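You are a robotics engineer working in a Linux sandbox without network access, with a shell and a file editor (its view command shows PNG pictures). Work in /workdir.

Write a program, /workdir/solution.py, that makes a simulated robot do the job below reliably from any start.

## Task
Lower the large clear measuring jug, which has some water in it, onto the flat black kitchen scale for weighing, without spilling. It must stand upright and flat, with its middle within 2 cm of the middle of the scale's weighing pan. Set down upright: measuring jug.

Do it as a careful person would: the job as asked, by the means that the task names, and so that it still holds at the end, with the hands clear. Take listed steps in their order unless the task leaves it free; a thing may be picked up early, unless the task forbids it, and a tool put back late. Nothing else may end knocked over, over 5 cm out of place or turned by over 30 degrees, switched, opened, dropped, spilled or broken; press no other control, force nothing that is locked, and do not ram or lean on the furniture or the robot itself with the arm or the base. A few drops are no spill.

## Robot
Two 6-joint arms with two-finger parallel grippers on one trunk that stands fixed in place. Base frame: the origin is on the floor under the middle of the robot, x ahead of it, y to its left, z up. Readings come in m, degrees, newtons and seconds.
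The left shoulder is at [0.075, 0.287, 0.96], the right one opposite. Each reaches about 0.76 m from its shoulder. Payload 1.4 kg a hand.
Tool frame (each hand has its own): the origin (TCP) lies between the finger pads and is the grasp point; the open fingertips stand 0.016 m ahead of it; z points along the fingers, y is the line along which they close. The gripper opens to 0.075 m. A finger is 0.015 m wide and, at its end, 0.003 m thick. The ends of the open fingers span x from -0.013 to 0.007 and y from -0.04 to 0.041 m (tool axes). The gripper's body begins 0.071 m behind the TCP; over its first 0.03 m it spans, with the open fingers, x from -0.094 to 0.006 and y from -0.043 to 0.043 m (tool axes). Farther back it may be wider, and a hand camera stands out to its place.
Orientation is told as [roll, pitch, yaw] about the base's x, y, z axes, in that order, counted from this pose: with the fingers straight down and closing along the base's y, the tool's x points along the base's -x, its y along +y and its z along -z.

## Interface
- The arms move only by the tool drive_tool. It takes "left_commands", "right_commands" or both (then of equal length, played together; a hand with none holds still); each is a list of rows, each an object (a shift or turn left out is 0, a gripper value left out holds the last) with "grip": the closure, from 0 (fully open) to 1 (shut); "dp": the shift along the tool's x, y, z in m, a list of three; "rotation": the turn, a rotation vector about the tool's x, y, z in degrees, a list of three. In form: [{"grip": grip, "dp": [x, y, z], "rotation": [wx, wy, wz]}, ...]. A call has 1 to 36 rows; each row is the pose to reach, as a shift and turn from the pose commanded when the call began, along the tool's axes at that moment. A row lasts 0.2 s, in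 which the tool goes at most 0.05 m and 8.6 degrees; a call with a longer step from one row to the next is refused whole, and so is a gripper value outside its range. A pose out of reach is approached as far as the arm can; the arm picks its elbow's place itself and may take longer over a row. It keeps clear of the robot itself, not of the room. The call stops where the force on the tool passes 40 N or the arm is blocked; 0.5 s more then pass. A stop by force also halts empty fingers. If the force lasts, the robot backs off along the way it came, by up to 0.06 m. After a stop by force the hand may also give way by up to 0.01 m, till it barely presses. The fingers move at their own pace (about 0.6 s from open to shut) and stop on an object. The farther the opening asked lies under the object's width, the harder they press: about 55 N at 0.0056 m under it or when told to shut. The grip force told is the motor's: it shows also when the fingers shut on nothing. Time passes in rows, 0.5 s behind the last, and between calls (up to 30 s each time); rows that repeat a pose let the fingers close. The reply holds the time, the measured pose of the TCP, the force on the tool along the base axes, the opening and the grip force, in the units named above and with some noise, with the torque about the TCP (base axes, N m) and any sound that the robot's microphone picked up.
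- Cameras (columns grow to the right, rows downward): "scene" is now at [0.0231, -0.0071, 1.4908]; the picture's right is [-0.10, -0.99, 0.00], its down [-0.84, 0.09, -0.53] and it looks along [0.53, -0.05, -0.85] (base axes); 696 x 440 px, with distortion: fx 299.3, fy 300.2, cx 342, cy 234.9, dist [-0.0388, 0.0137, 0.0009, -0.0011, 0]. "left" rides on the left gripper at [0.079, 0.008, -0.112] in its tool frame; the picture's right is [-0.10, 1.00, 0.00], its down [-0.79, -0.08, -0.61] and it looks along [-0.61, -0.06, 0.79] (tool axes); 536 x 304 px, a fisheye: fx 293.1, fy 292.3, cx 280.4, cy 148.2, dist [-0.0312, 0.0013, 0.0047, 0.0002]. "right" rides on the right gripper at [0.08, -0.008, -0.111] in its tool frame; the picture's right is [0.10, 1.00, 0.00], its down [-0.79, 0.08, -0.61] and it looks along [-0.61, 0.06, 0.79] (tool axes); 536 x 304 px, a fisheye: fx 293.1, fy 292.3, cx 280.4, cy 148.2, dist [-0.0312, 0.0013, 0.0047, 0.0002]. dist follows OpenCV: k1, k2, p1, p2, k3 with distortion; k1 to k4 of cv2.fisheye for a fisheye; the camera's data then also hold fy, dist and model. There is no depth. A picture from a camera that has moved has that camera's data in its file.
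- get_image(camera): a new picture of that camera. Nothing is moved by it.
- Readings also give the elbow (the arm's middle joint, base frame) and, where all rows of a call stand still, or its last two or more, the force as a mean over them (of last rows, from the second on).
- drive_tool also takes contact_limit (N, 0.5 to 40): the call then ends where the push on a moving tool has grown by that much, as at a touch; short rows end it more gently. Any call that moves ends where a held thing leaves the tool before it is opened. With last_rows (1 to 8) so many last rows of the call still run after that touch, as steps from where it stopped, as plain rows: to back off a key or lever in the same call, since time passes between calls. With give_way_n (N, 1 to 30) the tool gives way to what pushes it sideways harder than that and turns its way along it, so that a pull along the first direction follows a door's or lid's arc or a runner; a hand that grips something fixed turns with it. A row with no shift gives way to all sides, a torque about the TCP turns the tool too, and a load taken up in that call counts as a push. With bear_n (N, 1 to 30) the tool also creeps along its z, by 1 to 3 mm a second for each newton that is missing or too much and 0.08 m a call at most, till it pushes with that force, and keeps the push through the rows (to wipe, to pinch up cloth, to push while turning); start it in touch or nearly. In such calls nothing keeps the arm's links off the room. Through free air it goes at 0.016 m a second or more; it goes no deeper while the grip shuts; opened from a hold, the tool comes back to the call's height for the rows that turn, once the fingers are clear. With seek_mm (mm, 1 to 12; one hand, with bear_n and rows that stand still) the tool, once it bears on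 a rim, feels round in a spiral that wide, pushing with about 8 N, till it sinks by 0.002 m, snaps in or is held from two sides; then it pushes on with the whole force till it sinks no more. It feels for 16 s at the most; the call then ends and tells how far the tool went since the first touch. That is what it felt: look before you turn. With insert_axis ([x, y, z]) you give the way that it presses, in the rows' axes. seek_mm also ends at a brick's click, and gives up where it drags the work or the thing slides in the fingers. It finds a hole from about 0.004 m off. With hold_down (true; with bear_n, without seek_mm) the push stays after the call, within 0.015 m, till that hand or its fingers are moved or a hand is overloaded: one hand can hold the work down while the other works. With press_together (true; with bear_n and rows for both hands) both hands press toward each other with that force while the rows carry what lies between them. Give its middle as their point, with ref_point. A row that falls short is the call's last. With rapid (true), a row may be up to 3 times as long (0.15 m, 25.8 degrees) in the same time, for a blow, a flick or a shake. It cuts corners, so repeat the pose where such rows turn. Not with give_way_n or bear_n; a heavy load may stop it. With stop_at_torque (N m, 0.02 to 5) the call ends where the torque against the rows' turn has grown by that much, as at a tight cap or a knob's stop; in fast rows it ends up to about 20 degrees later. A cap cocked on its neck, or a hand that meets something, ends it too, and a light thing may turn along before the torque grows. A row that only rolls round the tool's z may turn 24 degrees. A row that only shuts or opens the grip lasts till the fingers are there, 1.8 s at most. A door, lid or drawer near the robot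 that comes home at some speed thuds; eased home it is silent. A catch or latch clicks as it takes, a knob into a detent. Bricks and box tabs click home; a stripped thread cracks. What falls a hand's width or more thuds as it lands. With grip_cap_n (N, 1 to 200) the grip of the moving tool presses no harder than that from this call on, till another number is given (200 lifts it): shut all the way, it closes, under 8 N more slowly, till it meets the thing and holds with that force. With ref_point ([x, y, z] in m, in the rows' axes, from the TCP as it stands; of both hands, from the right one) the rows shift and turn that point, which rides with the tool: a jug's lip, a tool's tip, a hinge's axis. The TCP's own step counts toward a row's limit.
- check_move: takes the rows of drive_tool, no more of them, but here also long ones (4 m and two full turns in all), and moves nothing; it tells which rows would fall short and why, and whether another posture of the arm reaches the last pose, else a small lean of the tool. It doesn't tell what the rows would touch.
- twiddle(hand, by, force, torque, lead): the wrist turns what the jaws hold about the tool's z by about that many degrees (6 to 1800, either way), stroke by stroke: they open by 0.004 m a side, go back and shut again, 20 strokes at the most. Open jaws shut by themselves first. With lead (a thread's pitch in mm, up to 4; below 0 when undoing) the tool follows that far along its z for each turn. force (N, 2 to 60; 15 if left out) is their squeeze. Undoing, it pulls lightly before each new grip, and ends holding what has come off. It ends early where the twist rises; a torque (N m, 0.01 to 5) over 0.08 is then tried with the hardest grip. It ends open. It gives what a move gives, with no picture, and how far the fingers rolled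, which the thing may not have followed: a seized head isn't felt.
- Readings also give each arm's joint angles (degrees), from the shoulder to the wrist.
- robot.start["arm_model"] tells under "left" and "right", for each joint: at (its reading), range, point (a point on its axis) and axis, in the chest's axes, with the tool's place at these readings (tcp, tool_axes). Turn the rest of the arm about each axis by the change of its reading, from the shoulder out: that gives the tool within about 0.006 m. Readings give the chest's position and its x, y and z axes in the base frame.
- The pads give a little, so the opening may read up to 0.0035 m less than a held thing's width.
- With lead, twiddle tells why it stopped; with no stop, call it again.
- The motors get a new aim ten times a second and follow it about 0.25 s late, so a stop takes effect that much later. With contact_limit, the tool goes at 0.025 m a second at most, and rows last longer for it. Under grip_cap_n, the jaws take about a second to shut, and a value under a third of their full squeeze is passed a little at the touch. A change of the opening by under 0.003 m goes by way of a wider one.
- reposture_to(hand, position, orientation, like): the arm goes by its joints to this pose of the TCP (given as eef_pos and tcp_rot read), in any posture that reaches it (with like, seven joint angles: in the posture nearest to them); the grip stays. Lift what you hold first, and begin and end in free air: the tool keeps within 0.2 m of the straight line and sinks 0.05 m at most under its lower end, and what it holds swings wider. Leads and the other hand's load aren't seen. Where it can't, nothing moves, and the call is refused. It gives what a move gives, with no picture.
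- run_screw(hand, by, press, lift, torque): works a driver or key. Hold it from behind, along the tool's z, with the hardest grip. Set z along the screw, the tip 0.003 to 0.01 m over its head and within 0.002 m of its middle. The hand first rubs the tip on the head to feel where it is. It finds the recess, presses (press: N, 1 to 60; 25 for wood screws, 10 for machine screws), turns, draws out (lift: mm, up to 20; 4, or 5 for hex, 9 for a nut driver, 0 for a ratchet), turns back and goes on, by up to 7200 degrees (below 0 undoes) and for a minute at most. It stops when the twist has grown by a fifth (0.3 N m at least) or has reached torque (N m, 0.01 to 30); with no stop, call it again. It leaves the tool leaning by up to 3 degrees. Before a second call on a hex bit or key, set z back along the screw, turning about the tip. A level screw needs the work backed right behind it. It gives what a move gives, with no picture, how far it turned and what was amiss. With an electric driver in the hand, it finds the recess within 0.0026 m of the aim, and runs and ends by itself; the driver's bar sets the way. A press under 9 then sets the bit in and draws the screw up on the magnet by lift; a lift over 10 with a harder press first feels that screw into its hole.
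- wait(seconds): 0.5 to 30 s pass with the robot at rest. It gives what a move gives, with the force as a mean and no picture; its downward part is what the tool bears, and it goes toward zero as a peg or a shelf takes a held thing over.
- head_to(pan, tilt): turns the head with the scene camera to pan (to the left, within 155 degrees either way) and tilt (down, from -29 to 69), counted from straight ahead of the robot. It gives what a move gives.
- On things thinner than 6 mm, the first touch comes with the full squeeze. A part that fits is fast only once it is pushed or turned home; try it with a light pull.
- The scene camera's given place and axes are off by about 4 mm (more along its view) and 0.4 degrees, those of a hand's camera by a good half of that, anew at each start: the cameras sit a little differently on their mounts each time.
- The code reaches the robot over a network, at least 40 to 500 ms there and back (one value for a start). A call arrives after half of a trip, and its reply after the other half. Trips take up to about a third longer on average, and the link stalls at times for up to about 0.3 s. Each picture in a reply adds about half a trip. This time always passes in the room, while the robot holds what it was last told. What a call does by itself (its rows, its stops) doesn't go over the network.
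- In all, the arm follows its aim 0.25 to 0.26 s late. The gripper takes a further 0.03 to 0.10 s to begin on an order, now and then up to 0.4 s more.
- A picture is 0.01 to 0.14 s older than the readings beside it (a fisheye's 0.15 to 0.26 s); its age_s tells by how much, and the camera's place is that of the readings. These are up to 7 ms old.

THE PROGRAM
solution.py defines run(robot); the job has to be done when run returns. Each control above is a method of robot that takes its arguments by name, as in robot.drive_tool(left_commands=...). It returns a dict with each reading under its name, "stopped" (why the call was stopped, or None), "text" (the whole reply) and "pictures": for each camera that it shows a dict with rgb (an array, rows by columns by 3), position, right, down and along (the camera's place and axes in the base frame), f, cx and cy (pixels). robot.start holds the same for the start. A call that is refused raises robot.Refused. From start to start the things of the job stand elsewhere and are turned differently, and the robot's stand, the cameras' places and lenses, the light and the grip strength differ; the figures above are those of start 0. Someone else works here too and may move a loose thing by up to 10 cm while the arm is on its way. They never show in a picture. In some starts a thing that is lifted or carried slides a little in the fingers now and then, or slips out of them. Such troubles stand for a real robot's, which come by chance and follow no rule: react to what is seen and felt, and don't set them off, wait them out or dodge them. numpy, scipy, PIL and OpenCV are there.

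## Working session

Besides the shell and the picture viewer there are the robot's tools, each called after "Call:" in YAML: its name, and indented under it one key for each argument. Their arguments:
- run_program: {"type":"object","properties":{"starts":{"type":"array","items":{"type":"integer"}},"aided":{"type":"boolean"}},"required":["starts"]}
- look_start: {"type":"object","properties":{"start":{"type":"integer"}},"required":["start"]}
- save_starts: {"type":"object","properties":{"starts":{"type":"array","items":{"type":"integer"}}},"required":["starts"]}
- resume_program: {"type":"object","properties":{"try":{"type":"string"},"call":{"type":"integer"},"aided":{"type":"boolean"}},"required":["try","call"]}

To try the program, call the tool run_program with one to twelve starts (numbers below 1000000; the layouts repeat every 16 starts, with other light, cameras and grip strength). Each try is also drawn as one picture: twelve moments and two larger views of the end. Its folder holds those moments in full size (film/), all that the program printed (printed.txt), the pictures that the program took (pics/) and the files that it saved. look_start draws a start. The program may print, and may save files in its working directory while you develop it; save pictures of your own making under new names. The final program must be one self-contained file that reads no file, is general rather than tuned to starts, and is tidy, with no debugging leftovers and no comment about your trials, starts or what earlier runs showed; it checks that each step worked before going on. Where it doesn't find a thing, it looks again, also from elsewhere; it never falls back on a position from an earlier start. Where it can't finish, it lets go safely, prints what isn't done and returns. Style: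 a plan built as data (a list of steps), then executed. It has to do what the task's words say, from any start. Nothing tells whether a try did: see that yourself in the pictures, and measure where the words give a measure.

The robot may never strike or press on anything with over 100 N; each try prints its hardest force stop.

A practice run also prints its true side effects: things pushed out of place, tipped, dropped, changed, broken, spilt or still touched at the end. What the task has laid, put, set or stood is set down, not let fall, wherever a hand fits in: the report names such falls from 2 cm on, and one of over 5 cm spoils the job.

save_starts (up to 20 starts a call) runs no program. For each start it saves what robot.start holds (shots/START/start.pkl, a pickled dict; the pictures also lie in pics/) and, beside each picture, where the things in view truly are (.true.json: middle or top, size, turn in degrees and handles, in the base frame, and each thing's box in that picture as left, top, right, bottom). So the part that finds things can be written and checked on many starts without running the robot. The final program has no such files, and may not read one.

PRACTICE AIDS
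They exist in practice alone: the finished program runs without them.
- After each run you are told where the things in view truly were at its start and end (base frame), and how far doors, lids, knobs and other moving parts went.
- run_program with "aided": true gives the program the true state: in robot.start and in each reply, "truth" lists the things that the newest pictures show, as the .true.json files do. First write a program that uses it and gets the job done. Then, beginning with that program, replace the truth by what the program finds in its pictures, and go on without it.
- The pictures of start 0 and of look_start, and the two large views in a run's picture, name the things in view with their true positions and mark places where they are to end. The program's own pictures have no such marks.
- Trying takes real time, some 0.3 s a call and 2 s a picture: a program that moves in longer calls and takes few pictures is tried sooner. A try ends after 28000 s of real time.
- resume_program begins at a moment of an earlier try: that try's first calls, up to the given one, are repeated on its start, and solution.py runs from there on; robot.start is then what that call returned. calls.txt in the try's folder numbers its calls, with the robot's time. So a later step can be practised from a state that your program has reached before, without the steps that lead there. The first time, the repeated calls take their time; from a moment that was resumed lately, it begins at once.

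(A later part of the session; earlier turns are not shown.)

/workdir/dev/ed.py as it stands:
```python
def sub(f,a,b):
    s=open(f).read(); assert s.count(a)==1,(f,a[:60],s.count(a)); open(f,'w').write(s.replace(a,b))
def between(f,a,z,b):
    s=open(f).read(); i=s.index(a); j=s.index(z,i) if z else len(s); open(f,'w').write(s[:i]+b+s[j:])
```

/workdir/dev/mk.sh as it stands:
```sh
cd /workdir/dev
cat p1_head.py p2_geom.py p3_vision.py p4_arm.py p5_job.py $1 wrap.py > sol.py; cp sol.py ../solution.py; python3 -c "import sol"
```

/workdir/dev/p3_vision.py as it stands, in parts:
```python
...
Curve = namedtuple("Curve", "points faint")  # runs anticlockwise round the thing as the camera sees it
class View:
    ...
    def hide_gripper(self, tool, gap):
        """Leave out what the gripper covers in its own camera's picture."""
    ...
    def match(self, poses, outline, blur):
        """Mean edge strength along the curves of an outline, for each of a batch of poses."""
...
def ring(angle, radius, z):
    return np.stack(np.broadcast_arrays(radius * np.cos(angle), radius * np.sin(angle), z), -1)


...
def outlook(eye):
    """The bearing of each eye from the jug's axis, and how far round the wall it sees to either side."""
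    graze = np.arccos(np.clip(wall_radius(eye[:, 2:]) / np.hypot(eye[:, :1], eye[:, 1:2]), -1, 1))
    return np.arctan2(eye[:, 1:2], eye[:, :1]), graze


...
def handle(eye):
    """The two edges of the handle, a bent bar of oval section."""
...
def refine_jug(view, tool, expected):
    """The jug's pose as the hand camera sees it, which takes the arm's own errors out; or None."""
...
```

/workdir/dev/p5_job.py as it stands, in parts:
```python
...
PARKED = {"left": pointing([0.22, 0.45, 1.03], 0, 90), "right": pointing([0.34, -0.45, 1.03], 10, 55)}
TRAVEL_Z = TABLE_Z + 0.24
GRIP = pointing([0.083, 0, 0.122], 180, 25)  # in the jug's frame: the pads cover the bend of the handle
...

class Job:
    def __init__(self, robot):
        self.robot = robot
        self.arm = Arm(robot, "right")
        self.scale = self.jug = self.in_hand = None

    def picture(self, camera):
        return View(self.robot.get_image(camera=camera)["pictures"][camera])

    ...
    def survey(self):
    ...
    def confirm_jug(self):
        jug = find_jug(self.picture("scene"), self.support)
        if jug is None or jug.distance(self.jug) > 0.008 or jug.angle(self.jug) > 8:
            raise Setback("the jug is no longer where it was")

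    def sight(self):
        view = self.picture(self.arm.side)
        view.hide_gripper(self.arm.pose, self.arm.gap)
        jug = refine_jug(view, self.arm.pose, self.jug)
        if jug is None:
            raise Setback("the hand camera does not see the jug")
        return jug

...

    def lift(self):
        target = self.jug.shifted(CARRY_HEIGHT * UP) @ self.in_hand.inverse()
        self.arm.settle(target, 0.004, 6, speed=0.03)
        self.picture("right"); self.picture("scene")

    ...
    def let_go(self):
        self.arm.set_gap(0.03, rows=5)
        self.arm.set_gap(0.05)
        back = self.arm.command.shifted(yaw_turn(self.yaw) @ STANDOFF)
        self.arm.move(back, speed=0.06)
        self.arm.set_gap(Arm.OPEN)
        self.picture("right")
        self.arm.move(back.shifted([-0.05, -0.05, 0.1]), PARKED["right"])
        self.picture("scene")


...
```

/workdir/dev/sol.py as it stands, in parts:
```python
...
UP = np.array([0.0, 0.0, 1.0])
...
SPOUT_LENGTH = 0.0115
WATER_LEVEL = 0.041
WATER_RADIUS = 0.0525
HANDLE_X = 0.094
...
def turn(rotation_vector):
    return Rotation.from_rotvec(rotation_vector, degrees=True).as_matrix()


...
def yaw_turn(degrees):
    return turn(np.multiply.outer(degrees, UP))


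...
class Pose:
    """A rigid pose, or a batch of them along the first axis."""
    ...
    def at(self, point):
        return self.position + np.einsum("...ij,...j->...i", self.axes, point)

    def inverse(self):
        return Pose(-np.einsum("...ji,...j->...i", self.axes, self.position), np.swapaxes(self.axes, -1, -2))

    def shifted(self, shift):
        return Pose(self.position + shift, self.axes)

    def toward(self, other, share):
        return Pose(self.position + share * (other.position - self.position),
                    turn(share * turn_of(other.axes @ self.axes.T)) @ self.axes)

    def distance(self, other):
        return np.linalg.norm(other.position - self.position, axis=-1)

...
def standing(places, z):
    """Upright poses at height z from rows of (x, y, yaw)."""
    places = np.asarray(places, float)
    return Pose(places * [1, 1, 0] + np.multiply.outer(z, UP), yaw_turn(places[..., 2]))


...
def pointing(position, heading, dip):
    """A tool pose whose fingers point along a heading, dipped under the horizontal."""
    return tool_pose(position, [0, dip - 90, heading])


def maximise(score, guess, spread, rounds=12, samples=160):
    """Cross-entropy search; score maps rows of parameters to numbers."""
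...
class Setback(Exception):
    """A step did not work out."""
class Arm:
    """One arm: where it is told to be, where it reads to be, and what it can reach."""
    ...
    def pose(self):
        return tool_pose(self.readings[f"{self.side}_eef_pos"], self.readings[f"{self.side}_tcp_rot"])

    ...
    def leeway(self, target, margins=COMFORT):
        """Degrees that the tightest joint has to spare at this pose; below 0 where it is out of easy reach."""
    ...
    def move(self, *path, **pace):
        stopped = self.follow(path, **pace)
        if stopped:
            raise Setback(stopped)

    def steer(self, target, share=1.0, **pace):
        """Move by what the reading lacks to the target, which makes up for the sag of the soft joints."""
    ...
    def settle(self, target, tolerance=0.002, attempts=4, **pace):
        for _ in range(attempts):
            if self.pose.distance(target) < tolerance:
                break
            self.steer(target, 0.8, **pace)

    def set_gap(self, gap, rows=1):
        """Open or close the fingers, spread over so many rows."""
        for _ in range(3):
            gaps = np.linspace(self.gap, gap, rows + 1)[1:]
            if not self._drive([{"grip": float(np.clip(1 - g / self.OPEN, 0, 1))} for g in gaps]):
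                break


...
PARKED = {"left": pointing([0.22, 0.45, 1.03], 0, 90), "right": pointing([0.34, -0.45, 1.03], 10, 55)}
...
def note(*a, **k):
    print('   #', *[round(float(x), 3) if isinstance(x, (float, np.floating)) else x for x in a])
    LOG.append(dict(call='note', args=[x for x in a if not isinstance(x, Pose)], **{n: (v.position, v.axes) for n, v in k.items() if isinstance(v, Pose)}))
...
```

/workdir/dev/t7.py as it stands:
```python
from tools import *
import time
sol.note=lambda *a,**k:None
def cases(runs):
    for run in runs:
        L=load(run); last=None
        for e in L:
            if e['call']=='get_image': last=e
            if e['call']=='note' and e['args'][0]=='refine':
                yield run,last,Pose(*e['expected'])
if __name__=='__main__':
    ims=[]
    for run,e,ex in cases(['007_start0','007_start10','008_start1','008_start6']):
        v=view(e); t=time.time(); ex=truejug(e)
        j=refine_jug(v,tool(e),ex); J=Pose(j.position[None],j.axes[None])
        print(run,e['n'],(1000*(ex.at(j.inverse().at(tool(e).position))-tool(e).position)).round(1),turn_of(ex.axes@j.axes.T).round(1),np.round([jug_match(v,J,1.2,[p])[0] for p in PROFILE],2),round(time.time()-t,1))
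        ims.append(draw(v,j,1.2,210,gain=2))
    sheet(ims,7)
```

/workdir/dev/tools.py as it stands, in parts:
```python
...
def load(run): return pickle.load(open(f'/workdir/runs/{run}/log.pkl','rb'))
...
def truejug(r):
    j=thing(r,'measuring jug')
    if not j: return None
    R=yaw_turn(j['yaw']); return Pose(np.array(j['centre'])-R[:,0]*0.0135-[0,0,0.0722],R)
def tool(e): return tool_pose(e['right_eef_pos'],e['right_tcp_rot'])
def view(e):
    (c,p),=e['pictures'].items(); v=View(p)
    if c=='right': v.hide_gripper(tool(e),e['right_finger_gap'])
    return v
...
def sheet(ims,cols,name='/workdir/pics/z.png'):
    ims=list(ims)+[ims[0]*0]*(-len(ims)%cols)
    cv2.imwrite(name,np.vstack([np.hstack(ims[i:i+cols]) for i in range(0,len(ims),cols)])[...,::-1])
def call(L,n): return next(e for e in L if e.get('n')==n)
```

View /workdir/pics/z.png

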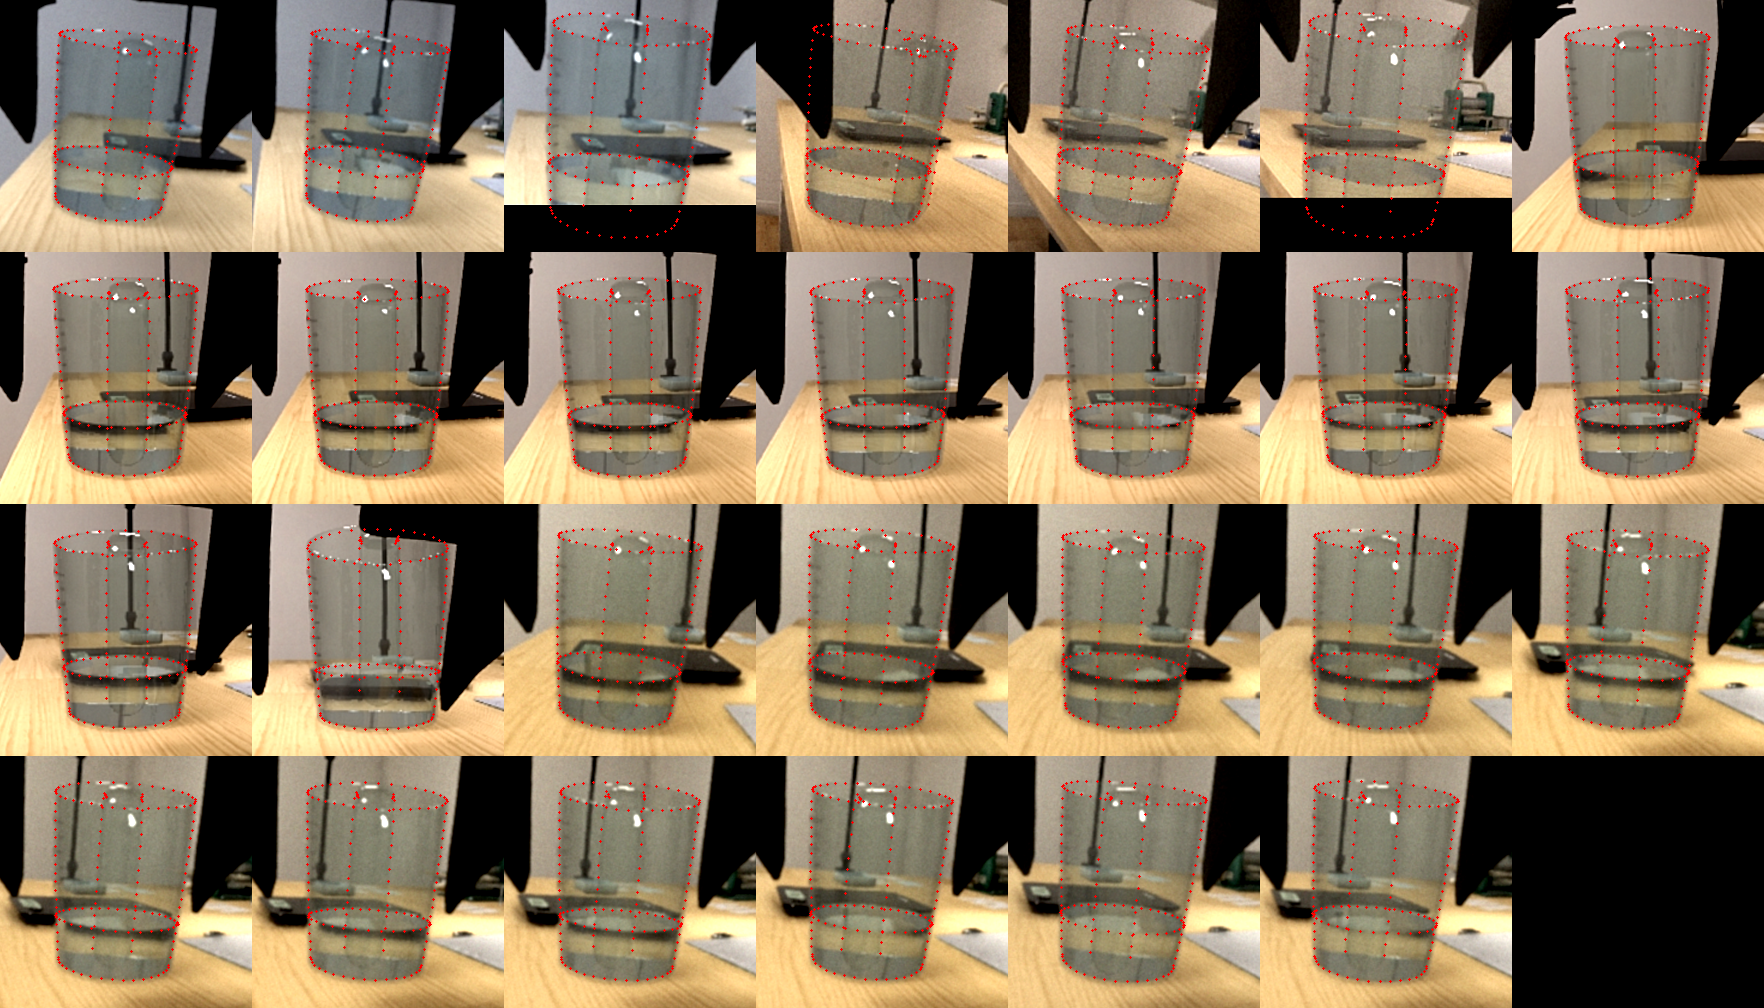

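```bash
cd /workdir/dev; cat > t8.py <<'E'
from t7 import *
# per view: free pose + shape parameters
names=['wall foot r','wall top r','rim r','foot r','handle dx','handle hw','spout']
res=[]
for run,e,ex in cases(['007_start0','007_start10','008_start1','008_start6']):
    if e['n'] in (23,209): continue
    v=view(e); ex=truejug(e); j=refine_jug(v,tool(e),ex)
    def sc(rows):
        J=Pose(j.at([0,0,0.07])+rows[:,:3],turn(rows[:,3:6])@j.axes)@Pose([0,0,-0.07])
        eye=J.inverse().at(v.position); b,g=outlook(eye); p=rows[:,6:]
        h=np.linspace(0.004,0.135,25); r=(0.0483+p[:,:1])+(0.060+p[:,1:2]-0.0483-p[:,:1])*h/0.145
        C=[Curve(ring(b+s*g,r,h)[:,::s],False) for s in (1,-1)]
        sw=np.linspace(-1,1,25)
        C+=[Curve(ring(a,0.060+p[:,2:3]+(SPOUT_LENGTH+p[:,6:7]*4)*np.exp(-((a%(2*np.pi)-np.pi)/0.3)**2),0.145),True) for a in (b+np.pi+(np.pi-g)*sw,b-g*sw)]
        C+=[Curve(ring(b+g*sw,0.0483+p[:,3:4],0.002),False)]
        C+=[Curve(ring(b+np.pi+(np.pi-g)*sw,WATER_RADIUS+p[:,4:5],WATER_LEVEL+p[:,5:6]),False)]
        C+=handle(eye)
        return v.match(J,C,1.2)
    x,val=maximise(sc,np.zeros(13),[0.001]*3+[0.5]*3+[0.0008]*7,25,500)
    res.append(x); print(run,e['n'],(x*([1000]*3+[1]*3+[1000]*7)).round(1),round(val,2))
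print(np.median(res,0)*([1000]*3+[1]*3+[1000]*7))
E
python3 t8.py
```

```text
007_start0 9 [-0.4 -1.   0.5  0.5 -1.   0.4  1.4 -3.9 -2.3  0.1 -1.8  2.6  8.5] 1.34
007_start0 21 [ -0.6  -0.1  -0.3  -1.    0.5   0.4   1.   -2.7  -0.9  -0.4   0.4  -4.8 -10.1] 1.2
007_start10 9 [ 0.3  0.1  0.3 -0.2  0.4 -0.2  0.6  0.3 -2.9  0.7 -1.   0.8 -1.7] 1.38
007_start10 21 [-0.3  0.6  0.4  1.  -0.5  0.2  0.9 -0.5 -1.   0.5 -0.9  0.1  1.2] 1.33
008_start1 9 [-0.1  0.2  0.1 -0.3 -0.4  0.2  0.9 -0.6 -1.6  0.3 -1.1  1.8 -1.8] 1.2
008_start1 21 [-0.4 -0.7  0.4  0.  -0.1  0.2  1.2 -1.7 -2.2  0.2 -1.7  0.8  2.3] 1.1
008_start1 43 [-0.9 -1.3  0.  -0.9 -0.3  0.5  0.8 -3.6 -2.8 -0.3 -2.4  2.1 -3.7] 1.21
008_start1 63 [-0.5 -0.6  0.  -0.5 -0.4  0.3  1.1 -1.8 -2.3 -0.2 -2.3  2.9 -3.8] 1.07
008_start1 84 [ 0.4 -1.1  0.3  0.3  0.  -0.3  1.  -2.5 -1.   0.4 -1.5  3.7 -5.7] 1.16
008_start1 111 [-0.7 -1.7  0.  -0.9 -0.1  0.3  0.2 -1.5 -3.1 -1.1 -0.5 -4.1 -4.4] 1.11
008_start1 138 [-1.   0.4  0.  -1.2 -0.3  0.7  1.2 -3.4 -2.2  0.4 -0.3 13.7 -5.5] 1.27
008_start1 164 [ 0.2  2.   0.2 -0.3 -0.1  0.1  1.7 -0.9 -0.8  0.9 -4.1  9.8  1.1] 1.1
008_start1 188 [-1.4 -1.1  0.  -1.5 -0.1  0.7  0.4 -3.2 -2.8 -0.5 -4.4 -9.7 -2.1] 1.1
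008_start6 9 [-0.4 -0.8  0.6 -0.6 -0.6  0.5  0.7 -2.8 -5.1  0.8 -0.3 11.9  2.2] 1.39
008_start6 21 [-0.3 -0.2  0.1 -0.6 -0.2  0.2  1.1 -2.4 -2.6  0.4 -0.8 -5.4  2.3] 1.14
008_start6 50 [ 0.3 -0.1 -0.  -0.5  0.4 -0.2  0.3 -1.4 -2.9  0.5 -3.1 -6.2 -3.9] 1.22
008_start6 78 [-0.4 -0.7  0.  -0.6 -0.1  0.2  0.8 -2.1 -2.6  0.1 -3.1 -5.8 -0.8] 1.18
008_start6 105 [-0.1  0.1  0.2 -0.1 -0.1  0.1  0.8 -1.  -0.5  0.  -2.1 -5.   0. ] 1.11
008_start6 127 [-1.2 -2.   0.3 -0.7 -0.3  0.3  0.9 -2.3 -2.3 -0.9  0.7 -4.3  2.7] 1.16
008_start6 147 [-0.3 -1.1  0.1 -0.   0.3 -0.2  0.6 -1.6 -1.6 -0.1 -0.2  9.6  2.1] 1.32
008_start6 167 [-0.7 -2.3 -0.3 -0.5  0.3 -0.1  0.  -1.9 -2.3 -1.7 -1.1 -2.  -6.1] 1.16
008_start6 187 [-0.2 -0.7  0.4 -0.2  0.2  0.   0.1 -1.2 -1.8  0.2 -1.1 -5.4 -0.8] 1.18
008_start6 213 [-0.2  0.3  0.5 -0.  -0.1  0.2  1.  -1.9 -2.7  0.9 -0.4 -6.6  1.6] 1.12
008_start6 240 [-0.6 -1.6  0.2 -1.5  0.3  0.2 -0.1 -0.9 -2.3 -0.5 -1.3 -1.4 -2.6] 1.14
[-0.3893 -0.6865  0.1451 -0.5225 -0.091   0.1756  0.8625 -1.8449 -2.2729  0.1722 -1.1086 -0.6499 -1.2757]
```

```bash
cd /workdir/dev; sed -i 's/^FOOT_RADIUS = .*/FOOT_RADIUS = 0.0488/; s/^RIM_RADIUS = .*/RIM_RADIUS = 0.0583/; s/^WATER_RADIUS = .*/WATER_RADIUS = 0.052/' p1_head.py; sh mk.sh; python3 t7.py | head -12; cat t5.py; python3 - <<'E'
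import json,glob
S={}
for s in range(16):
    for f in glob.glob(f'/workdir/shots/{s}/pics/*scene.true.json'):
        T=json.load(open(f)); T=T if isinstance(T,list) else T.get('things')
        for t in T:
            c=t.get('centre') or t.get('top')
            if c and c[0]<0.76: S.setdefault(t['name'],set()).add((tuple(round(x,2) for x in c[:2]),tuple(t.get('size') or ())))
for k,v in S.items(): print(k,len(v),sorted(v)[:3])
E
```

```text
007_start0 9 [-2.7 -6.5  2.5] [-2.1 -2.3  0.9] [2.37 1.48 1.03 1.2 ] 0.6
007_start0 21 [-3.3 -7.   3.7] [-2.2 -2.3  1.1] [2.34 1.41 0.95 1.05] 0.5
007_start0 23 [ -4.4 -11.4  -2.4] [-0.5 -3.3  0.4] [0.   1.3  1.13 1.16] 0.5
007_start10 9 [-3.2 -3.9 -2. ] [-1.  -3.2  1.3] [2.36 1.24 0.69 1.14] 0.5
007_start10 21 [-3.4 -4.1 -0.7] [-1.7 -3.   1.6] [2.12 1.2  0.83 1.14] 0.5
007_start10 23 [-4.8 -3.7  0.5] [-2.  -3.   0.5] [0.   1.   0.91 1.02] 0.5
008_start1 9 [ -4.2   1.  -10.4] [-3.1  4.3 -0.1] [2.38 0.99 0.9  1.32] 0.5
008_start1 21 [-5.   1.3 -8.2] [-3.7  4.7 -0.9] [2.39 1.07 0.77 1.05] 0.5
008_start1 43 [ -3.7   1.  -11. ] [-2.7  4.7 -0.5] [2.41 1.16 1.12 1.04] 0.5
008_start1 63 [-5.2  0.6 -8.6] [-3.4  4.7 -0.6] [2.42 1.08 0.72 1.08] 0.5
008_start1 84 [ -5.6   1.7 -12.3] [-2.  5. -1.] [2.38 1.49 0.82 1.01] 0.6
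008_start1 111 [ -3.8   1.3 -12.8] [-1.7  4.7 -0.4] [2.43 1.16 1.02 0.65] 0.5
from tools import *
import os
sol.note=lambda *a,**k:None
D=[]
for s in sorted(map(int,os.listdir('../shots'))):
    if s%16 in (2,4,12): continue
    d=pickle.load(open(f'../shots/{s}/start.pkl','rb')); v=View(d['pictures']['scene'])
    t=json.load(open(f'../shots/{s}/pics/000_scene.true.json'))['things'][0]
    x=np.array([t['centre'][0],t['centre'][1]+0.0135,-90]);x0=x
    for blur,sp in((2,[.008,.008,0]),(1,[.002,.002,0])):
        x,sc=maximise(lambda X:jug_match(v,standing(X,.78),blur),x,sp)
    D.append((s,v,x,x-x0))
E_=np.array([d[3] for d in D]); print('head err mean',E_.mean(0),'sd',E_.std(0),'max',abs(E_).max(0))
pickle.dump(D,open('D.pkl','wb'))
measuring jug 16 [((0.43, -0.26), (0.173, 0.12, 0.145)), ((0.44, -0.13), (0.173, 0.12, 0.145)), ((0.47, -0.14), (0.173, 0.12, 0.145))]
kitchen scale pan 6 [((0.6, 0.08), (0.146, 0.14)), ((0.6, 0.13), (0.146, 0.14)), ((0.6, 0.18), (0.146, 0.14))]
kitchen scale tare button 6 [((0.49, 0.03), ()), ((0.49, 0.07), ()), ((0.49, 0.12), ())]
kitchen scale 6 [((0.58, 0.08), (0.17, 0.22, 0.018)), ((0.58, 0.13), (0.17, 0.22, 0.018)), ((0.58, 0.18), (0.17, 0.22, 0.018))]
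filming light switch 2 [((0.6, 0.33), ()), ((0.65, 0.38), ())]
```

```bash
cd /workdir/dev; python3 - <<'E'
from tools import *
for run in ['007_start0','005_start13','007_start4','008_start6']:
    S={}
    for e in load(run):
        for t in e.get('truth') or []:
            c=t.get('centre') or t.get('top')
            S.setdefault(t['name'],(c,t.get('size')))
    print(run,{k:v for k,v in S.items() if v[0][0]<0.8})
for s in range(16):
    T=json.load(open(f'../shots/{s}/pics/000_scene.true.json'))['things']
    print(s,[(t['name'][-3:],(t.get('centre') or t.get('top'))[:2]) for t in T if t['name'] in('measuring jug','kitchen scale pan')])
L=load('007_start0')
sheet([cv2.resize(call(L,n)['pictures']['scene']['rgb'][60:380,130:560],None,fx=1.8,fy=1.8,interpolation=cv2.INTER_CUBIC) for n in (4,36,51,68)],2)
E
```

```text
007_start0 {'measuring jug': ([0.472, -0.143, 0.852], [0.173, 0.12, 0.145]), 'kitchen scale pan': ([0.598, 0.13, 0.798], [0.146, 0.14]), 'wax pick': ([0.737, -0.187, 0.79], [0.008, 0.008, 0.133]), 'kitchen scale tare button': ([0.494, 0.075, 0.799], None), 'kitchen scale': ([0.58, 0.13, 0.789], [0.17, 0.22, 0.018]), 'paper star': ([0.758, -0.328, 0.786], [0.012, 0.011, 0.0]), 'card offcut': ([0.675, 0.394, 0.784], [0.016, 0.045, 0.0]), 'scrap tray': ([0.675, 0.43, 0.792], [0.11, 0.08, 0.025]), 'filming light switch': ([0.6, 0.331, 1.257], None)}
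005_start13 {'measuring jug': ([0.586, -0.301, 0.852], [0.173, 0.12, 0.145]), 'kitchen scale pan': ([0.598, 0.08, 0.798], [0.146, 0.14]), 'wax pick': ([0.737, -0.237, 0.79], [0.008, 0.008, 0.133]), 'paper star': ([0.74, -0.54, 0.786], [0.012, 0.011, 0.0]), 'pointed paper snowflake': ([0.758, -0.58, 0.786], [0.021, 0.018, 0.0]), 'pick cap': ([0.791, -0.48, 0.791], [0.01, 0.01, 0.038]), 'feathery paper snowflake': ([0.787, -0.432, 0.786], [0.02, 0.018, 0.0])}
007_start4 {'measuring jug': ([0.653, -0.098, 0.852], [0.173, 0.12, 0.145]), 'kitchen scale pan': ([0.698, 0.13, 0.798], [0.146, 0.14]), 'kitchen scale tare button': ([0.594, 0.075, 0.799], None)}
008_start6 {'measuring jug': ([0.584, -0.03, 0.852], [0.173, 0.12, 0.145]), 'kitchen scale pan': ([0.648, 0.18, 0.798], [0.146, 0.14]), 'wax pick': ([0.787, -0.137, 0.79], [0.008, 0.008, 0.133]), 'kitchen scale tare button': ([0.544, 0.125, 0.799], None), 'kitchen scale': ([0.63, 0.18, 0.789], [0.17, 0.22, 0.018])}
0 [('jug', [0.472, -0.143]), ('pan', [0.598, 0.13])]
1 [('jug', [0.474, -0.085]), ('pan', [0.598, 0.13])]
2 [('jug', [0.573, -0.074]), ('pan', [0.648, 0.13])]
3 [('jug', [0.439, -0.133]), ('pan', [0.598, 0.13])]
4 [('jug', [0.653, -0.098]), ('pan', [0.698, 0.13])]
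5 [('jug', [0.548, -0.246]), ('pan', [0.598, 0.13])]
6 [('jug', [0.584, -0.03]), ('pan', [0.648, 0.18])]
7 [('jug', [0.536, -0.226]), ('pan', [0.648, 0.13])]
8 [('jug', [0.528, -0.2]), ('pan', [0.648, 0.13])]
9 [('jug', [0.623, -0.13]), ('pan', [0.648, 0.18])]
10 [('jug', [0.431, -0.264]), ('pan', [0.598, 0.13])]
11 [('jug', [0.556, -0.258]), ('pan', [0.648, 0.13])]
12 [('jug', [0.491, -0.103]), ('pan', [0.598, 0.13])]
13 [('jug', [0.586, -0.301]), ('pan', [0.598, 0.08])]
14 [('jug', [0.558, -0.223]), ('pan', [0.598, 0.18])]
15 [('jug', [0.479, -0.156]), ('pan', [0.648, 0.18])]
```

View /workdir/pics/z.png

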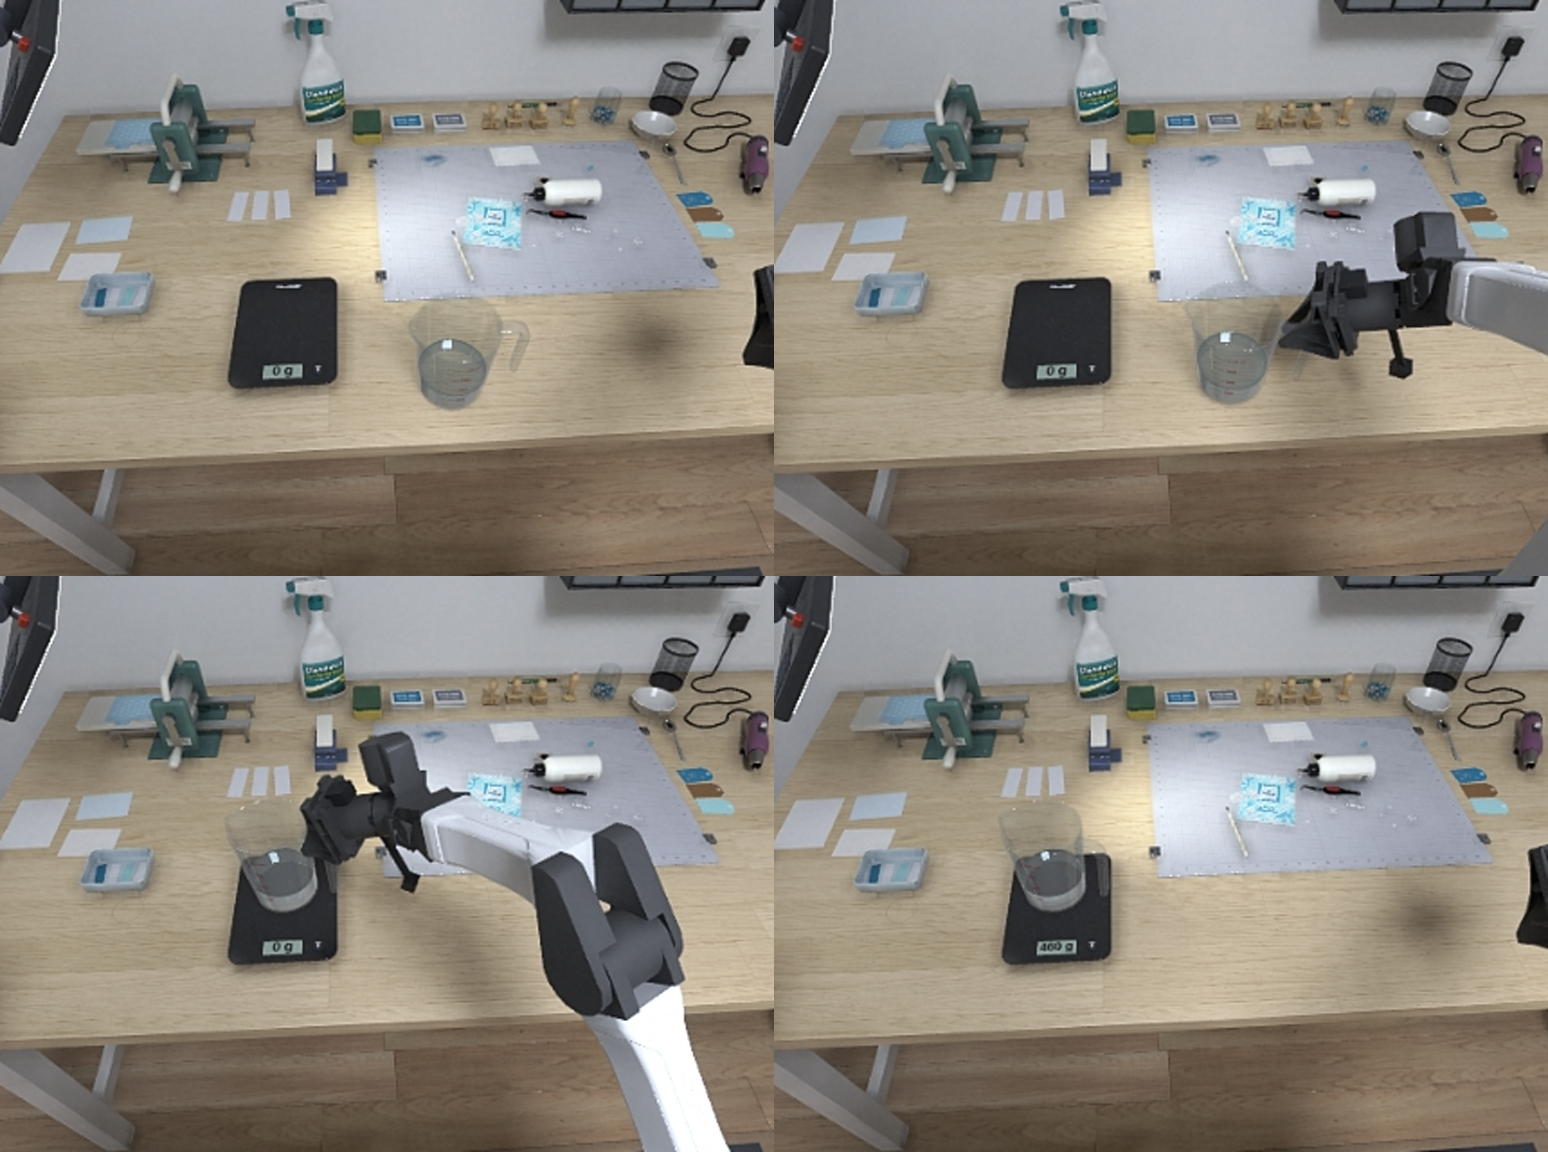

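```bash
cd /workdir/dev; cat > t9.py <<'E'
from tools import *
import time
class R: start=pickle.load(open('../shots/0/start.pkl','rb'))
arm=Arm(R,'right'); print(arm.model['range'].tolist())
t=time.time(); arm.leeway(PARKED['right']); print(time.time()-t)
def ast(skew,back,dip): return pointing([HANDLE_X, 0, 0.09] + yaw_turn(skew) @ [back, 0, back / 6], 180 + skew, dip)
xs=np.arange(0.41,0.77,0.05)
for dip in (35,48,60):
    print('dip',dip,xs.round(2))
    for y in np.arange(0.05,-0.42,-0.075):
        row=[]
        for x in xs:
            j=standing([x,y,-90],.78)
            row.append(next((s for s in range(0,-75,-5) if all(arm.leeway(j@ast(s,b,dip))>-8 for b in (0.065,0))),99))
        print(f'{y:6.2f}',*[f'{r:4d}' for r in row])
G=pointing([0.075,0,0.104],180,25)
print('grip headings')
for y in np.arange(0.275,-0.42,-0.075):
    row=[]
    for x in np.arange(0.41,0.82,0.05):
        ok=[h for h in range(0,100,6) if all(arm.leeway(standing([x,y,h-180],.78)@p)>0 for p in (G.shifted(0.06*UP),ast(0,0.065,33)))]
        row.append(f'{ok[0]}-{ok[-1]}' if ok else '-')
    print(f'{y:6.2f}',*[f'{r:>6s}' for r in row])
E
python3 t9.py
```

```text
[[-148.0, 173.0], [-88.0, 118.0], [0.0, 0.0], [2.0, 175.0], [-88.0, 88.0], [2.0, 178.0], [-118.0, 118.0]]
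0.006952524185180664
dip 35 [0.41 0.46 0.51 0.56 0.61 0.66 0.71 0.76]
  0.05    0    0    0    0  -10  -25  -60   99
 -0.02    0    0    0    0  -10  -25  -45   99
 -0.10   -5   -5   -5  -10  -15  -25  -45   99
 -0.17  -20  -15  -15  -15  -20  -30  -45   99
 -0.25  -30  -25  -25  -25  -30  -35  -55   99
 -0.33  -40  -35  -35  -35  -35  -45  -65   99
 -0.40  -50  -45  -45  -45  -45  -60   99   99
dip 48 [0.41 0.46 0.51 0.56 0.61 0.66 0.71 0.76]
  0.05    0    0    0    0  -20   99   99   99
 -0.02    0    0    0   -5  -15  -40   99   99
 -0.10    0    0    0  -10  -15  -35   99   99
 -0.17  -10  -10  -10  -15  -20  -40   99   99
 -0.25  -25  -20  -20  -25  -30  -45   99   99
 -0.33  -35  -30  -30  -35  -40  -60   99   99
 -0.40  -40  -40  -40  -45  -55   99   99   99
dip 60 [0.41 0.46 0.51 0.56 0.61 0.66 0.71 0.76]
  0.05    0    0    0  -10   99   99   99   99
 -0.02    0    0    0   -5  -35   99   99   99
 -0.10    0    0    0  -10  -25   99   99   99
 -0.17   -5    0   -5  -15  -30   99   99   99
 -0.25  -15  -10  -15  -25  -35   99   99   99
 -0.33  -25  -20  -25  -35  -50   99   99   99
 -0.40  -35  -35  -40  -45   99   99   99   99
grip headings
  0.28  12-96  12-96  18-84  30-72      -      -      -      -      -
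  0.20   0-96   0-96   0-96   6-84  12-72  30-54      -      -      -
  0.12   0-96   0-96   0-96   0-90   0-78   6-66  18-48      -      -
  0.05   0-96   0-96   0-96   0-90   0-84   0-72   0-60  18-36      -
 -0.03   0-90   0-90   0-90   0-84   0-78   0-72   0-60   0-48      -
 -0.10   0-78   0-78   0-78   0-78   0-78   0-72   0-60   0-48   0-30
 -0.18   0-60   0-66   0-72   0-72   0-72   0-66   0-60   0-48   0-30
 -0.25  30-48  24-54   0-60   0-60   0-60   0-60   0-54   0-42   0-30
 -0.33  18-36  18-42   0-48   0-54   0-54   0-54   0-48   0-36   0-24
 -0.40   6-24   6-36   0-42   0-48   0-48   0-42   0-42   0-30   0-18
```

```bash
cd /workdir/dev; cat > /tmp/e.py <<'E'
import sys; sys.path.insert(0,'/workdir/dev')
from ed import *
f='p5_job.py'
between(f,"TRAVEL_Z =","class Job:",'''GRIP = pointing([0.075, 0, 0.104], 180, 25)  # in the jug's frame: the handle lies deep between the pads
STANDOFF = 0.065
CARRY_HEIGHT = 0.034
TURNING_POINT = np.array([-0.02, 0, 0])  # about which the jug turns when its handle is pushed sideways
TURNING_LAG = 7


def astride(back=0.0, skew=0, dip=34):
    """In the jug's frame: the fingers either side of the handle's middle, or that far back from it."""
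    return pointing([HANDLE_X, 0, 0.088] + yaw_turn(skew) @ [back, 0, back / 6], 180 + skew, dip)


def swung(jug, degrees):
    return jug @ Pose(TURNING_POINT, yaw_turn(degrees)) @ Pose(-TURNING_POINT)


''')
between(f,"    def sight(self):","    def lift(self):",'''    def sight(self, expected):
        view = self.picture(self.arm.side)
        view.hide_gripper(self.arm.pose, self.arm.gap)
        jug = refine_jug(view, self.arm.pose, expected)
        if jug is None:
            raise Setback("the hand camera does not see the jug")
        return jug

    def go_before(self, tool):
        if self.arm.pose.distance(tool) > 0.08:
            self.arm.move(self.arm.command.toward(tool, 0.6).shifted(0.02 * UP))
            self.confirm_jug()
        self.arm.move(tool, speed=0.12, rest=2)
        self.confirm_jug()

    def grip_leeway(self, jug):
        return min(self.arm.leeway(jug @ pose) for pose in (astride(STANDOFF), GRIP.shifted(0.06 * UP)))

    def turn_handle(self):
        if self.grip_leeway(self.jug) > 0:
            return
        swing = max(range(-120, 121, 5), key=lambda s: min(10, self.grip_leeway(swung(self.jug, s))) - 0.05 * abs(s))
        swing += np.sign(swing) * TURNING_LAG
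        ways = ((skew, dip) for skew in sorted(range(-65, 66, 5), key=abs) for dip in (34, 25)
                if all(self.arm.leeway(self.jug @ astride(back, skew, dip)) > -5 for back in (0, STANDOFF)))
        skew, dip = next(ways)
        note('swing', swing, 'skew', skew, dip)
        self.go_before(self.jug @ astride(STANDOFF, skew, dip))
        seen = self.sight(self.jug)
        jug = self.jug.shifted(seen.at(astride().position) - self.jug.at(astride().position))
        self.arm.set_gap(0.046)
        self.arm.move(jug @ astride(0.035, skew, dip), speed=0.06)
        self.arm.steer(jug @ astride(0, skew, dip), speed=0.05)
        self.arm.set_gap(0.030, rows=3)
        path = [swung(jug, swing * t) @ astride(0, skew * (1 - t), dip) for t in np.linspace(0, 1, 9)[1:]]
        self.arm.move(*path, speed=0.03, spin=15)
        self.arm.set_gap(0.046)
        self.arm.move(swung(jug, swing) @ astride(STANDOFF, 0, dip), speed=0.08)
        self.arm.set_gap(Arm.OPEN)
        self.survey()
        note('leeway', self.grip_leeway(self.jug))

    def grip_handle(self):
        self.go_before(self.jug @ astride(STANDOFF))
        seen = self.sight(self.jug)
        self.arm.move(seen @ GRIP.shifted([0.045, 0, 0]), speed=0.06, rest=2)
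        self.sight(seen)
        self.arm.set_gap(0.05)
        self.arm.steer(seen @ GRIP, speed=0.03)
        self.arm.settle(seen @ GRIP, speed=0.03)
        self.picture("scene"); self.picture("right")
        note('grip at', (seen.inverse() @ self.arm.pose).position, seen=seen, tool=self.arm.pose)
        self.in_hand = self.arm.pose.inverse() @ self.jug
        self.arm.set_gap(0.02, rows=5)
        self.arm.set_gap(0)
        self.picture("right"); self.picture("scene")

''')
sub(f,"yaw_turn(self.yaw) @ STANDOFF","yaw_turn(self.yaw) @ [0.08, 0, 0]")
E
python3 /tmp/e.py; sh mk.sh
```

```text
(no output)
```

Call:
run_program:
  starts: [4,10,13,6,1,3]
  aided: true

```text
start 4: the program ran to its end; ended at 110 s after 69 calls; force stops 0; side effects: none; picture: runs/009_start4/film.png
truly, at the start (base frame, m): measuring jug middle [0.653, -0.098, 0.852], turned -90.0 degrees; kitchen scale pan top [0.698, 0.13, 0.798], turned -90.0 degrees; kitchen scale tare button middle [0.594, 0.075, 0.799], slid to -0.0 (shut 0.0, open 0.002); kitchen scale middle [0.68, 0.13, 0.789], turned -90.0 degrees
truly, at the end (base frame, m): measuring jug middle [0.702, 0.121, 0.87], turned -139.0 degrees; kitchen scale pan top [0.698, 0.13, 0.798], turned -90.0 degrees
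truly, parts that move: kitchen scale tare button slides from 0 (shut) to 2 (open) mm: -0 at the start, -0 to -0 on the way, -0 at the end; card front turns from 0 (shut) to 172 (open) degrees: -0 at the start, -0 to -0 on the way, -0 at the end; ribbon bow turns from -4 (shut) to 60 (open) degrees: 0 at the start, 0 to 0 on the way, 0 at the end; ribbon bow turns from -9 (shut) to 60 (open) degrees: -4.5 at the start, -4.5 to -4.5 on the way, -4.5 at the end; tweezer grip turns from 0 (shut) to 4 (open) degrees: -0 at the start, -0 to -0 on the way, -0 at the end; ribbon bow turns from -9 (shut) to 60 (open) degrees: -4.5 at the start, -4.5 to -4.5 on the way, -4.5 at the end; filming light switch slides from 0 (shut) to 10 (open) mm: -0 at the start, -0 to -0 on the way, -0 at the end

start 10: the program ran to its end; ended at 91 s after 71 calls; force stops 0; side effects: none; picture: runs/009_start10/film.png
truly, at the start (base frame, m): measuring jug middle [0.431, -0.264, 0.852], turned -90.0 degrees; kitchen scale pan top [0.598, 0.13, 0.798], turned -90.0 degrees; kitchen scale tare button middle [0.494, 0.075, 0.799], slid to -0.0 (shut 0.0, open 0.002); kitchen scale middle [0.58, 0.13, 0.789], turned -90.0 degrees
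truly, at the end (base frame, m): measuring jug middle [0.579, 0.126, 0.87], turned -138.0 degrees; kitchen scale pan top [0.598, 0.13, 0.798], turned -90.0 degrees
truly, parts that move: kitchen scale tare button slides from 0 (shut) to 2 (open) mm: -0 at the start, -0 to -0 on the way, -0 at the end; tweezer grip turns from 0 (shut) to 4 (open) degrees: -0 at the start, -0 to -0 on the way, -0 at the end; card front turns from 0 (shut) to 172 (open) degrees: -0 at the start, -0 to -0 on the way, -0 at the end; ribbon bow turns from -4 (shut) to 60 (open) degrees: 0 at the start, 0 to 0 on the way, 0 at the end; ribbon bow turns from -9 (shut) to 60 (open) degrees: -4.5 at the start, -4.5 to -4.5 on the way, -4.5 at the end; filming light switch slides from 0 (shut) to 10 (open) mm: -0 at the start, -0 to -0 on the way, -0 at the end; ribbon bow turns from -9 (shut) to 60 (open) degrees: -4.5 at the start, -4.5 to -4.5 on the way, -4.5 at the end

start 13: the program ran to its end; ended at 62 s after 44 calls; force stops 0; side effects: something was spilt; picture: runs/009_start13/film.png
truly, at the start (base frame, m): measuring jug middle [0.586, -0.301, 0.852], turned -90.0 degrees; kitchen scale pan top [0.598, 0.08, 0.798], turned -90.0 degrees; kitchen scale tare button middle [0.494, 0.025, 0.799], slid to -0.0 (shut 0.0, open 0.002); kitchen scale middle [0.58, 0.08, 0.789], turned -90.0 degrees
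truly, at the end (base frame, m): measuring jug middle [0.559, -0.257, 0.852], turned -140.0 degrees; kitchen scale pan top [0.598, 0.08, 0.798], turned -90.0 degrees; wax pick middle [0.737, -0.237, 0.79], turned 99.0 degrees; paper star middle [0.758, -0.378, 0.786], turned -75.0 degrees; kitchen scale tare button middle [0.494, 0.025, 0.799], slid to -0.0 (shut 0.0, open 0.002); christmas card middle [0.828, -0.312, 0.786], turned -103.0 degrees; card front middle [0.829, -0.313, 0.788], turned to -0.0 degrees (shut 0.0, open 172.0); feathery paper snowflake middle [0.787, -0.432, 0.786], turned -72.0 degrees; ribbon bow middle [0.834, -0.252, 0.789], turned to -4.5 degrees (shut -9.0, open 60.0); ribbon bow middle [0.838, -0.283, 0.792], turned to 0.0 degrees (shut -4.0, open 60.0); tweezer grip middle [0.836, -0.446, 0.796], turned to -0.0 degrees (shut 0.0, open 4.0); tweezers middle [0.838, -0.439, 0.791], turned -99.0 degrees; kitchen scale middle [0.58, 0.08, 0.789], turned -90.0 degrees; nozzle cap middle [0.878, -0.397, 0.811], turned -10.0 degrees; glue bottle middle [0.88, -0.469, 0.811], turned 0.0 degrees
truly, parts that move: kitchen scale tare button slides from 0 (shut) to 2 (open) mm: -0 at the start, -0 to -0 on the way, -0 at the end; tweezer grip turns from 0 (shut) to 4 (open) degrees: -0 at the start, -0 to -0 on the way, -0 at the end; card front turns from 0 (shut) to 172 (open) degrees: -0 at the start, -0 to -0 on the way, -0 at the end; ribbon bow turns from -4 (shut) to 60 (open) degrees: 0 at the start, 0 to 0 on the way, 0 at the end; ribbon bow turns from -4 (shut) to 60 (open) degrees: 0 at the start, 0 to 0 on the way, 0 at the end; ribbon bow turns from -9 (shut) to 60 (open) degrees: -4.5 at the start, -4.5 to -4.5 on the way, -4.5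 at the end
SETBACK stopped in row 1 (right hand): the held thing left the tool; the commanded pose is now the measured one

start 6: the program ran to its end; ended at 76 s after 51 calls; force stops 0; side effects: jug is still touched; picture: runs/009_start6/film.png
truly, at the start (base frame, m): measuring jug middle [0.584, -0.03, 0.852], turned -90.0 degrees; kitchen scale pan top [0.648, 0.18, 0.798], turned -90.0 degrees; kitchen scale tare button middle [0.544, 0.125, 0.799], slid to -0.0 (shut 0.0, open 0.002); kitchen scale middle [0.63, 0.18, 0.789], turned -90.0 degrees; filming light switch middle [0.65, 0.381, 1.257], slid to -0.0 (shut 0.0, open 0.01)
truly, at the end (base frame, m): measuring jug middle [0.631, 0.175, 0.876], turned -137.0 degrees; kitchen scale pan top [0.648, 0.18, 0.798], turned -90.0 degrees; kitchen scale tare button middle [0.544, 0.125, 0.799], slid to -0.0 (shut 0.0, open 0.002); kitchen scale middle [0.63, 0.18, 0.789], turned -90.0 degrees; wax pick middle [0.787, -0.137, 0.79], turned 99.0 degrees; card offcut middle [0.725, 0.444, 0.784], turned -95.0 degrees; card offcut middle [0.725, 0.468, 0.784], turned -91.0 degrees; scrap tray middle [0.725, 0.48, 0.792], turned -90.0 degrees; card offcut middle [0.725, 0.492, 0.784], turned -87.0 degrees; card strip middle [0.965, 0.21, 0.78], turned -84.0 degrees; card strip middle [0.965, 0.255, 0.78], turned -89.0 degrees; card offcut middle [0.725, 0.516, 0.784], turned -83.0 degrees; filming light switch middle [0.65, 0.381, 1.257], slid to -0.0 (shut 0.0, open 0.01); card strip middle [0.965, 0.3, 0.78], turned -94.0 degrees; ribbon bow middle [0.884, -0.152, 0.789], turned to -4.5 degrees (shut -9.0, open 60.0)
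truly, parts that move: kitchen scale tare button slides from 0 (shut) to 2 (open) mm: -0 at the start, -0 to -0 on the way, -0 at the end; filming light switch slides from 0 (shut) to 10 (open) mm: -0 at the start, -0 to -0 on the way, -0 at the end; card front turns from 0 (shut) to 172 (open) degrees: -0 at the start, -0 to -0 on the way, -0 at the end; tweezer grip turns from 0 (shut) to 4 (open) degrees: -0 at the start, -0 to -0 on the way, -0 at the end; ribbon bow turns from -9 (shut) to 60 (open) degrees: -4.5 at the start, -4.5 to -4.5 on the way, -4.5 at the end; ribbon bow turns from -4 (shut) to 60 (open) degrees: 0 at the start, 0 to 0 on the way, 0 at the end; ribbon bow turns from -9 (shut) to 60 (open) degrees: -4.5 at the start, -4.5 to -4.5 on the way, -4.5 at the end
SETBACK the arm does not follow

start 1: the program ran to its end; ended at 64 s after 53 calls; force stops 0; side effects: scale was pushed out of place; jug is still touched; picture: runs/009_start1/film.png
truly, at the start (base frame, m): measuring jug middle [0.474, -0.085, 0.852], turned -90.0 degrees; kitchen scale pan top [0.598, 0.13, 0.798], turned -90.0 degrees; kitchen scale tare button middle [0.494, 0.075, 0.799], slid to -0.0 (shut 0.0, open 0.002); kitchen scale middle [0.58, 0.13, 0.789], turned -90.0 degrees; filming light switch middle [0.6, 0.331, 1.257], slid to -0.0 (shut 0.0, open 0.01)
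truly, at the end (base frame, m): measuring jug middle [0.616, 0.08, 0.873], turned -119.0 degrees; kitchen scale pan top [0.598, 0.199, 0.798], turned -79.0 degrees; kitchen scale tare button middle [0.506, 0.125, 0.799], slid to -0.0 (shut 0.0, open 0.002); kitchen scale middle [0.58, 0.195, 0.789], turned -79.0 degrees; card strip middle [0.915, 0.16, 0.78], turned -84.0 degrees; card offcut middle [0.675, 0.394, 0.784], turned -95.0 degrees; card strip middle [0.915, 0.205, 0.78], turned -89.0 degrees; card offcut middle [0.675, 0.418, 0.784], turned -91.0 degrees; card strip middle [0.915, 0.25, 0.78], turned -94.0 degrees; scrap tray middle [0.675, 0.43, 0.792], turned -90.0 degrees; filming light switch middle [0.6, 0.331, 1.257], slid to -0.0 (shut 0.0, open 0.01); card offcut middle [0.675, 0.442, 0.784], turned -87.0 degrees; card front middle [0.829, -0.263, 0.788], turned to -0.0 degrees (shut 0.0, open 172.0); punch lever middle [1.01, 0.07, 0.83], turned to -0.0 degrees (shut 0.0, open 16.0); star punch middle [0.997, 0.058, 0.803], turned -90.0 degrees; card offcut middle [0.675, 0.466, 0.784], turned -83.0 degrees
truly, parts that move: kitchen scale tare button slides from 0 (shut) to 2 (open) mm: -0 at the start, -0 to -0 on the way, -0 at the end; filming light switch slides from 0 (shut) to 10 (open) mm: -0 at the start, -0 to -0 on the way, -0 at the end; card front turns from 0 (shut) to 172 (open) degrees: -0 at the start, -0 to -0 on the way, -0 at the end; ribbon bow turns from -9 (shut) to 60 (open) degrees: -4.5 at the start, -4.5 to -4.5 on the way, -4.5 at the end; ribbon bow turns from -4 (shut) to 60 (open) degrees: 0 at the start, 0 to 0 on the way, 0 at the end; tweezer grip turns from 0 (shut) to 4 (open) degrees: -0 at the start, -0 to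 -0 on the way, -0 at the end; punch lever turns from 0 (shut) to 16 (open) degrees: -0 at the start, -0 to -0 on the way, -0 at the end
SETBACK the arm does not follow

start 3: the program ran to its end; ended at 89 s after 67 calls; force stops 0; side effects: none; picture: runs/009_start3/film.png
truly, at the start (base frame, m): measuring jug middle [0.439, -0.133, 0.852], turned -90.0 degrees; kitchen scale pan top [0.598, 0.13, 0.798], turned -90.0 degrees; kitchen scale tare button middle [0.494, 0.075, 0.799], slid to -0.0 (shut 0.0, open 0.002); kitchen scale middle [0.58, 0.13, 0.789], turned -90.0 degrees
truly, at the end (base frame, m): measuring jug middle [0.59, 0.123, 0.87], turned -118.0 degrees; kitchen scale pan top [0.598, 0.13, 0.798], turned -90.0 degrees
truly, parts that move: kitchen scale tare button slides from 0 (shut) to 2 (open) mm: -0 at the start, -0 to -0 on the way, -0 at the end; card front turns from 0 (shut) to 172 (open) degrees: -0 at the start, -0 to -0 on the way, -0 at the end; ribbon bow turns from -4 (shut) to 60 (open) degrees: 0 at the start, 0 to 0 on the way, 0 at the end; ribbon bow turns from -9 (shut) to 60 (open) degrees: -4.5 at the start, -4.5 to -4.5 on the way, -4.5 at the end; tweezer grip turns from 0 (shut) to 4 (open) degrees: -0 at the start, -0 to -0 on the way, -0 at the end; ribbon bow turns from -9 (shut) to 60 (open) degrees: -4.5 at the start, -4.5 to -4.5 on the way, -4.5 at the end; filming light switch slides from 0 (shut) to 10 (open) mm: -0 at the start, -0 to -0 on the way, -0 at the end
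```

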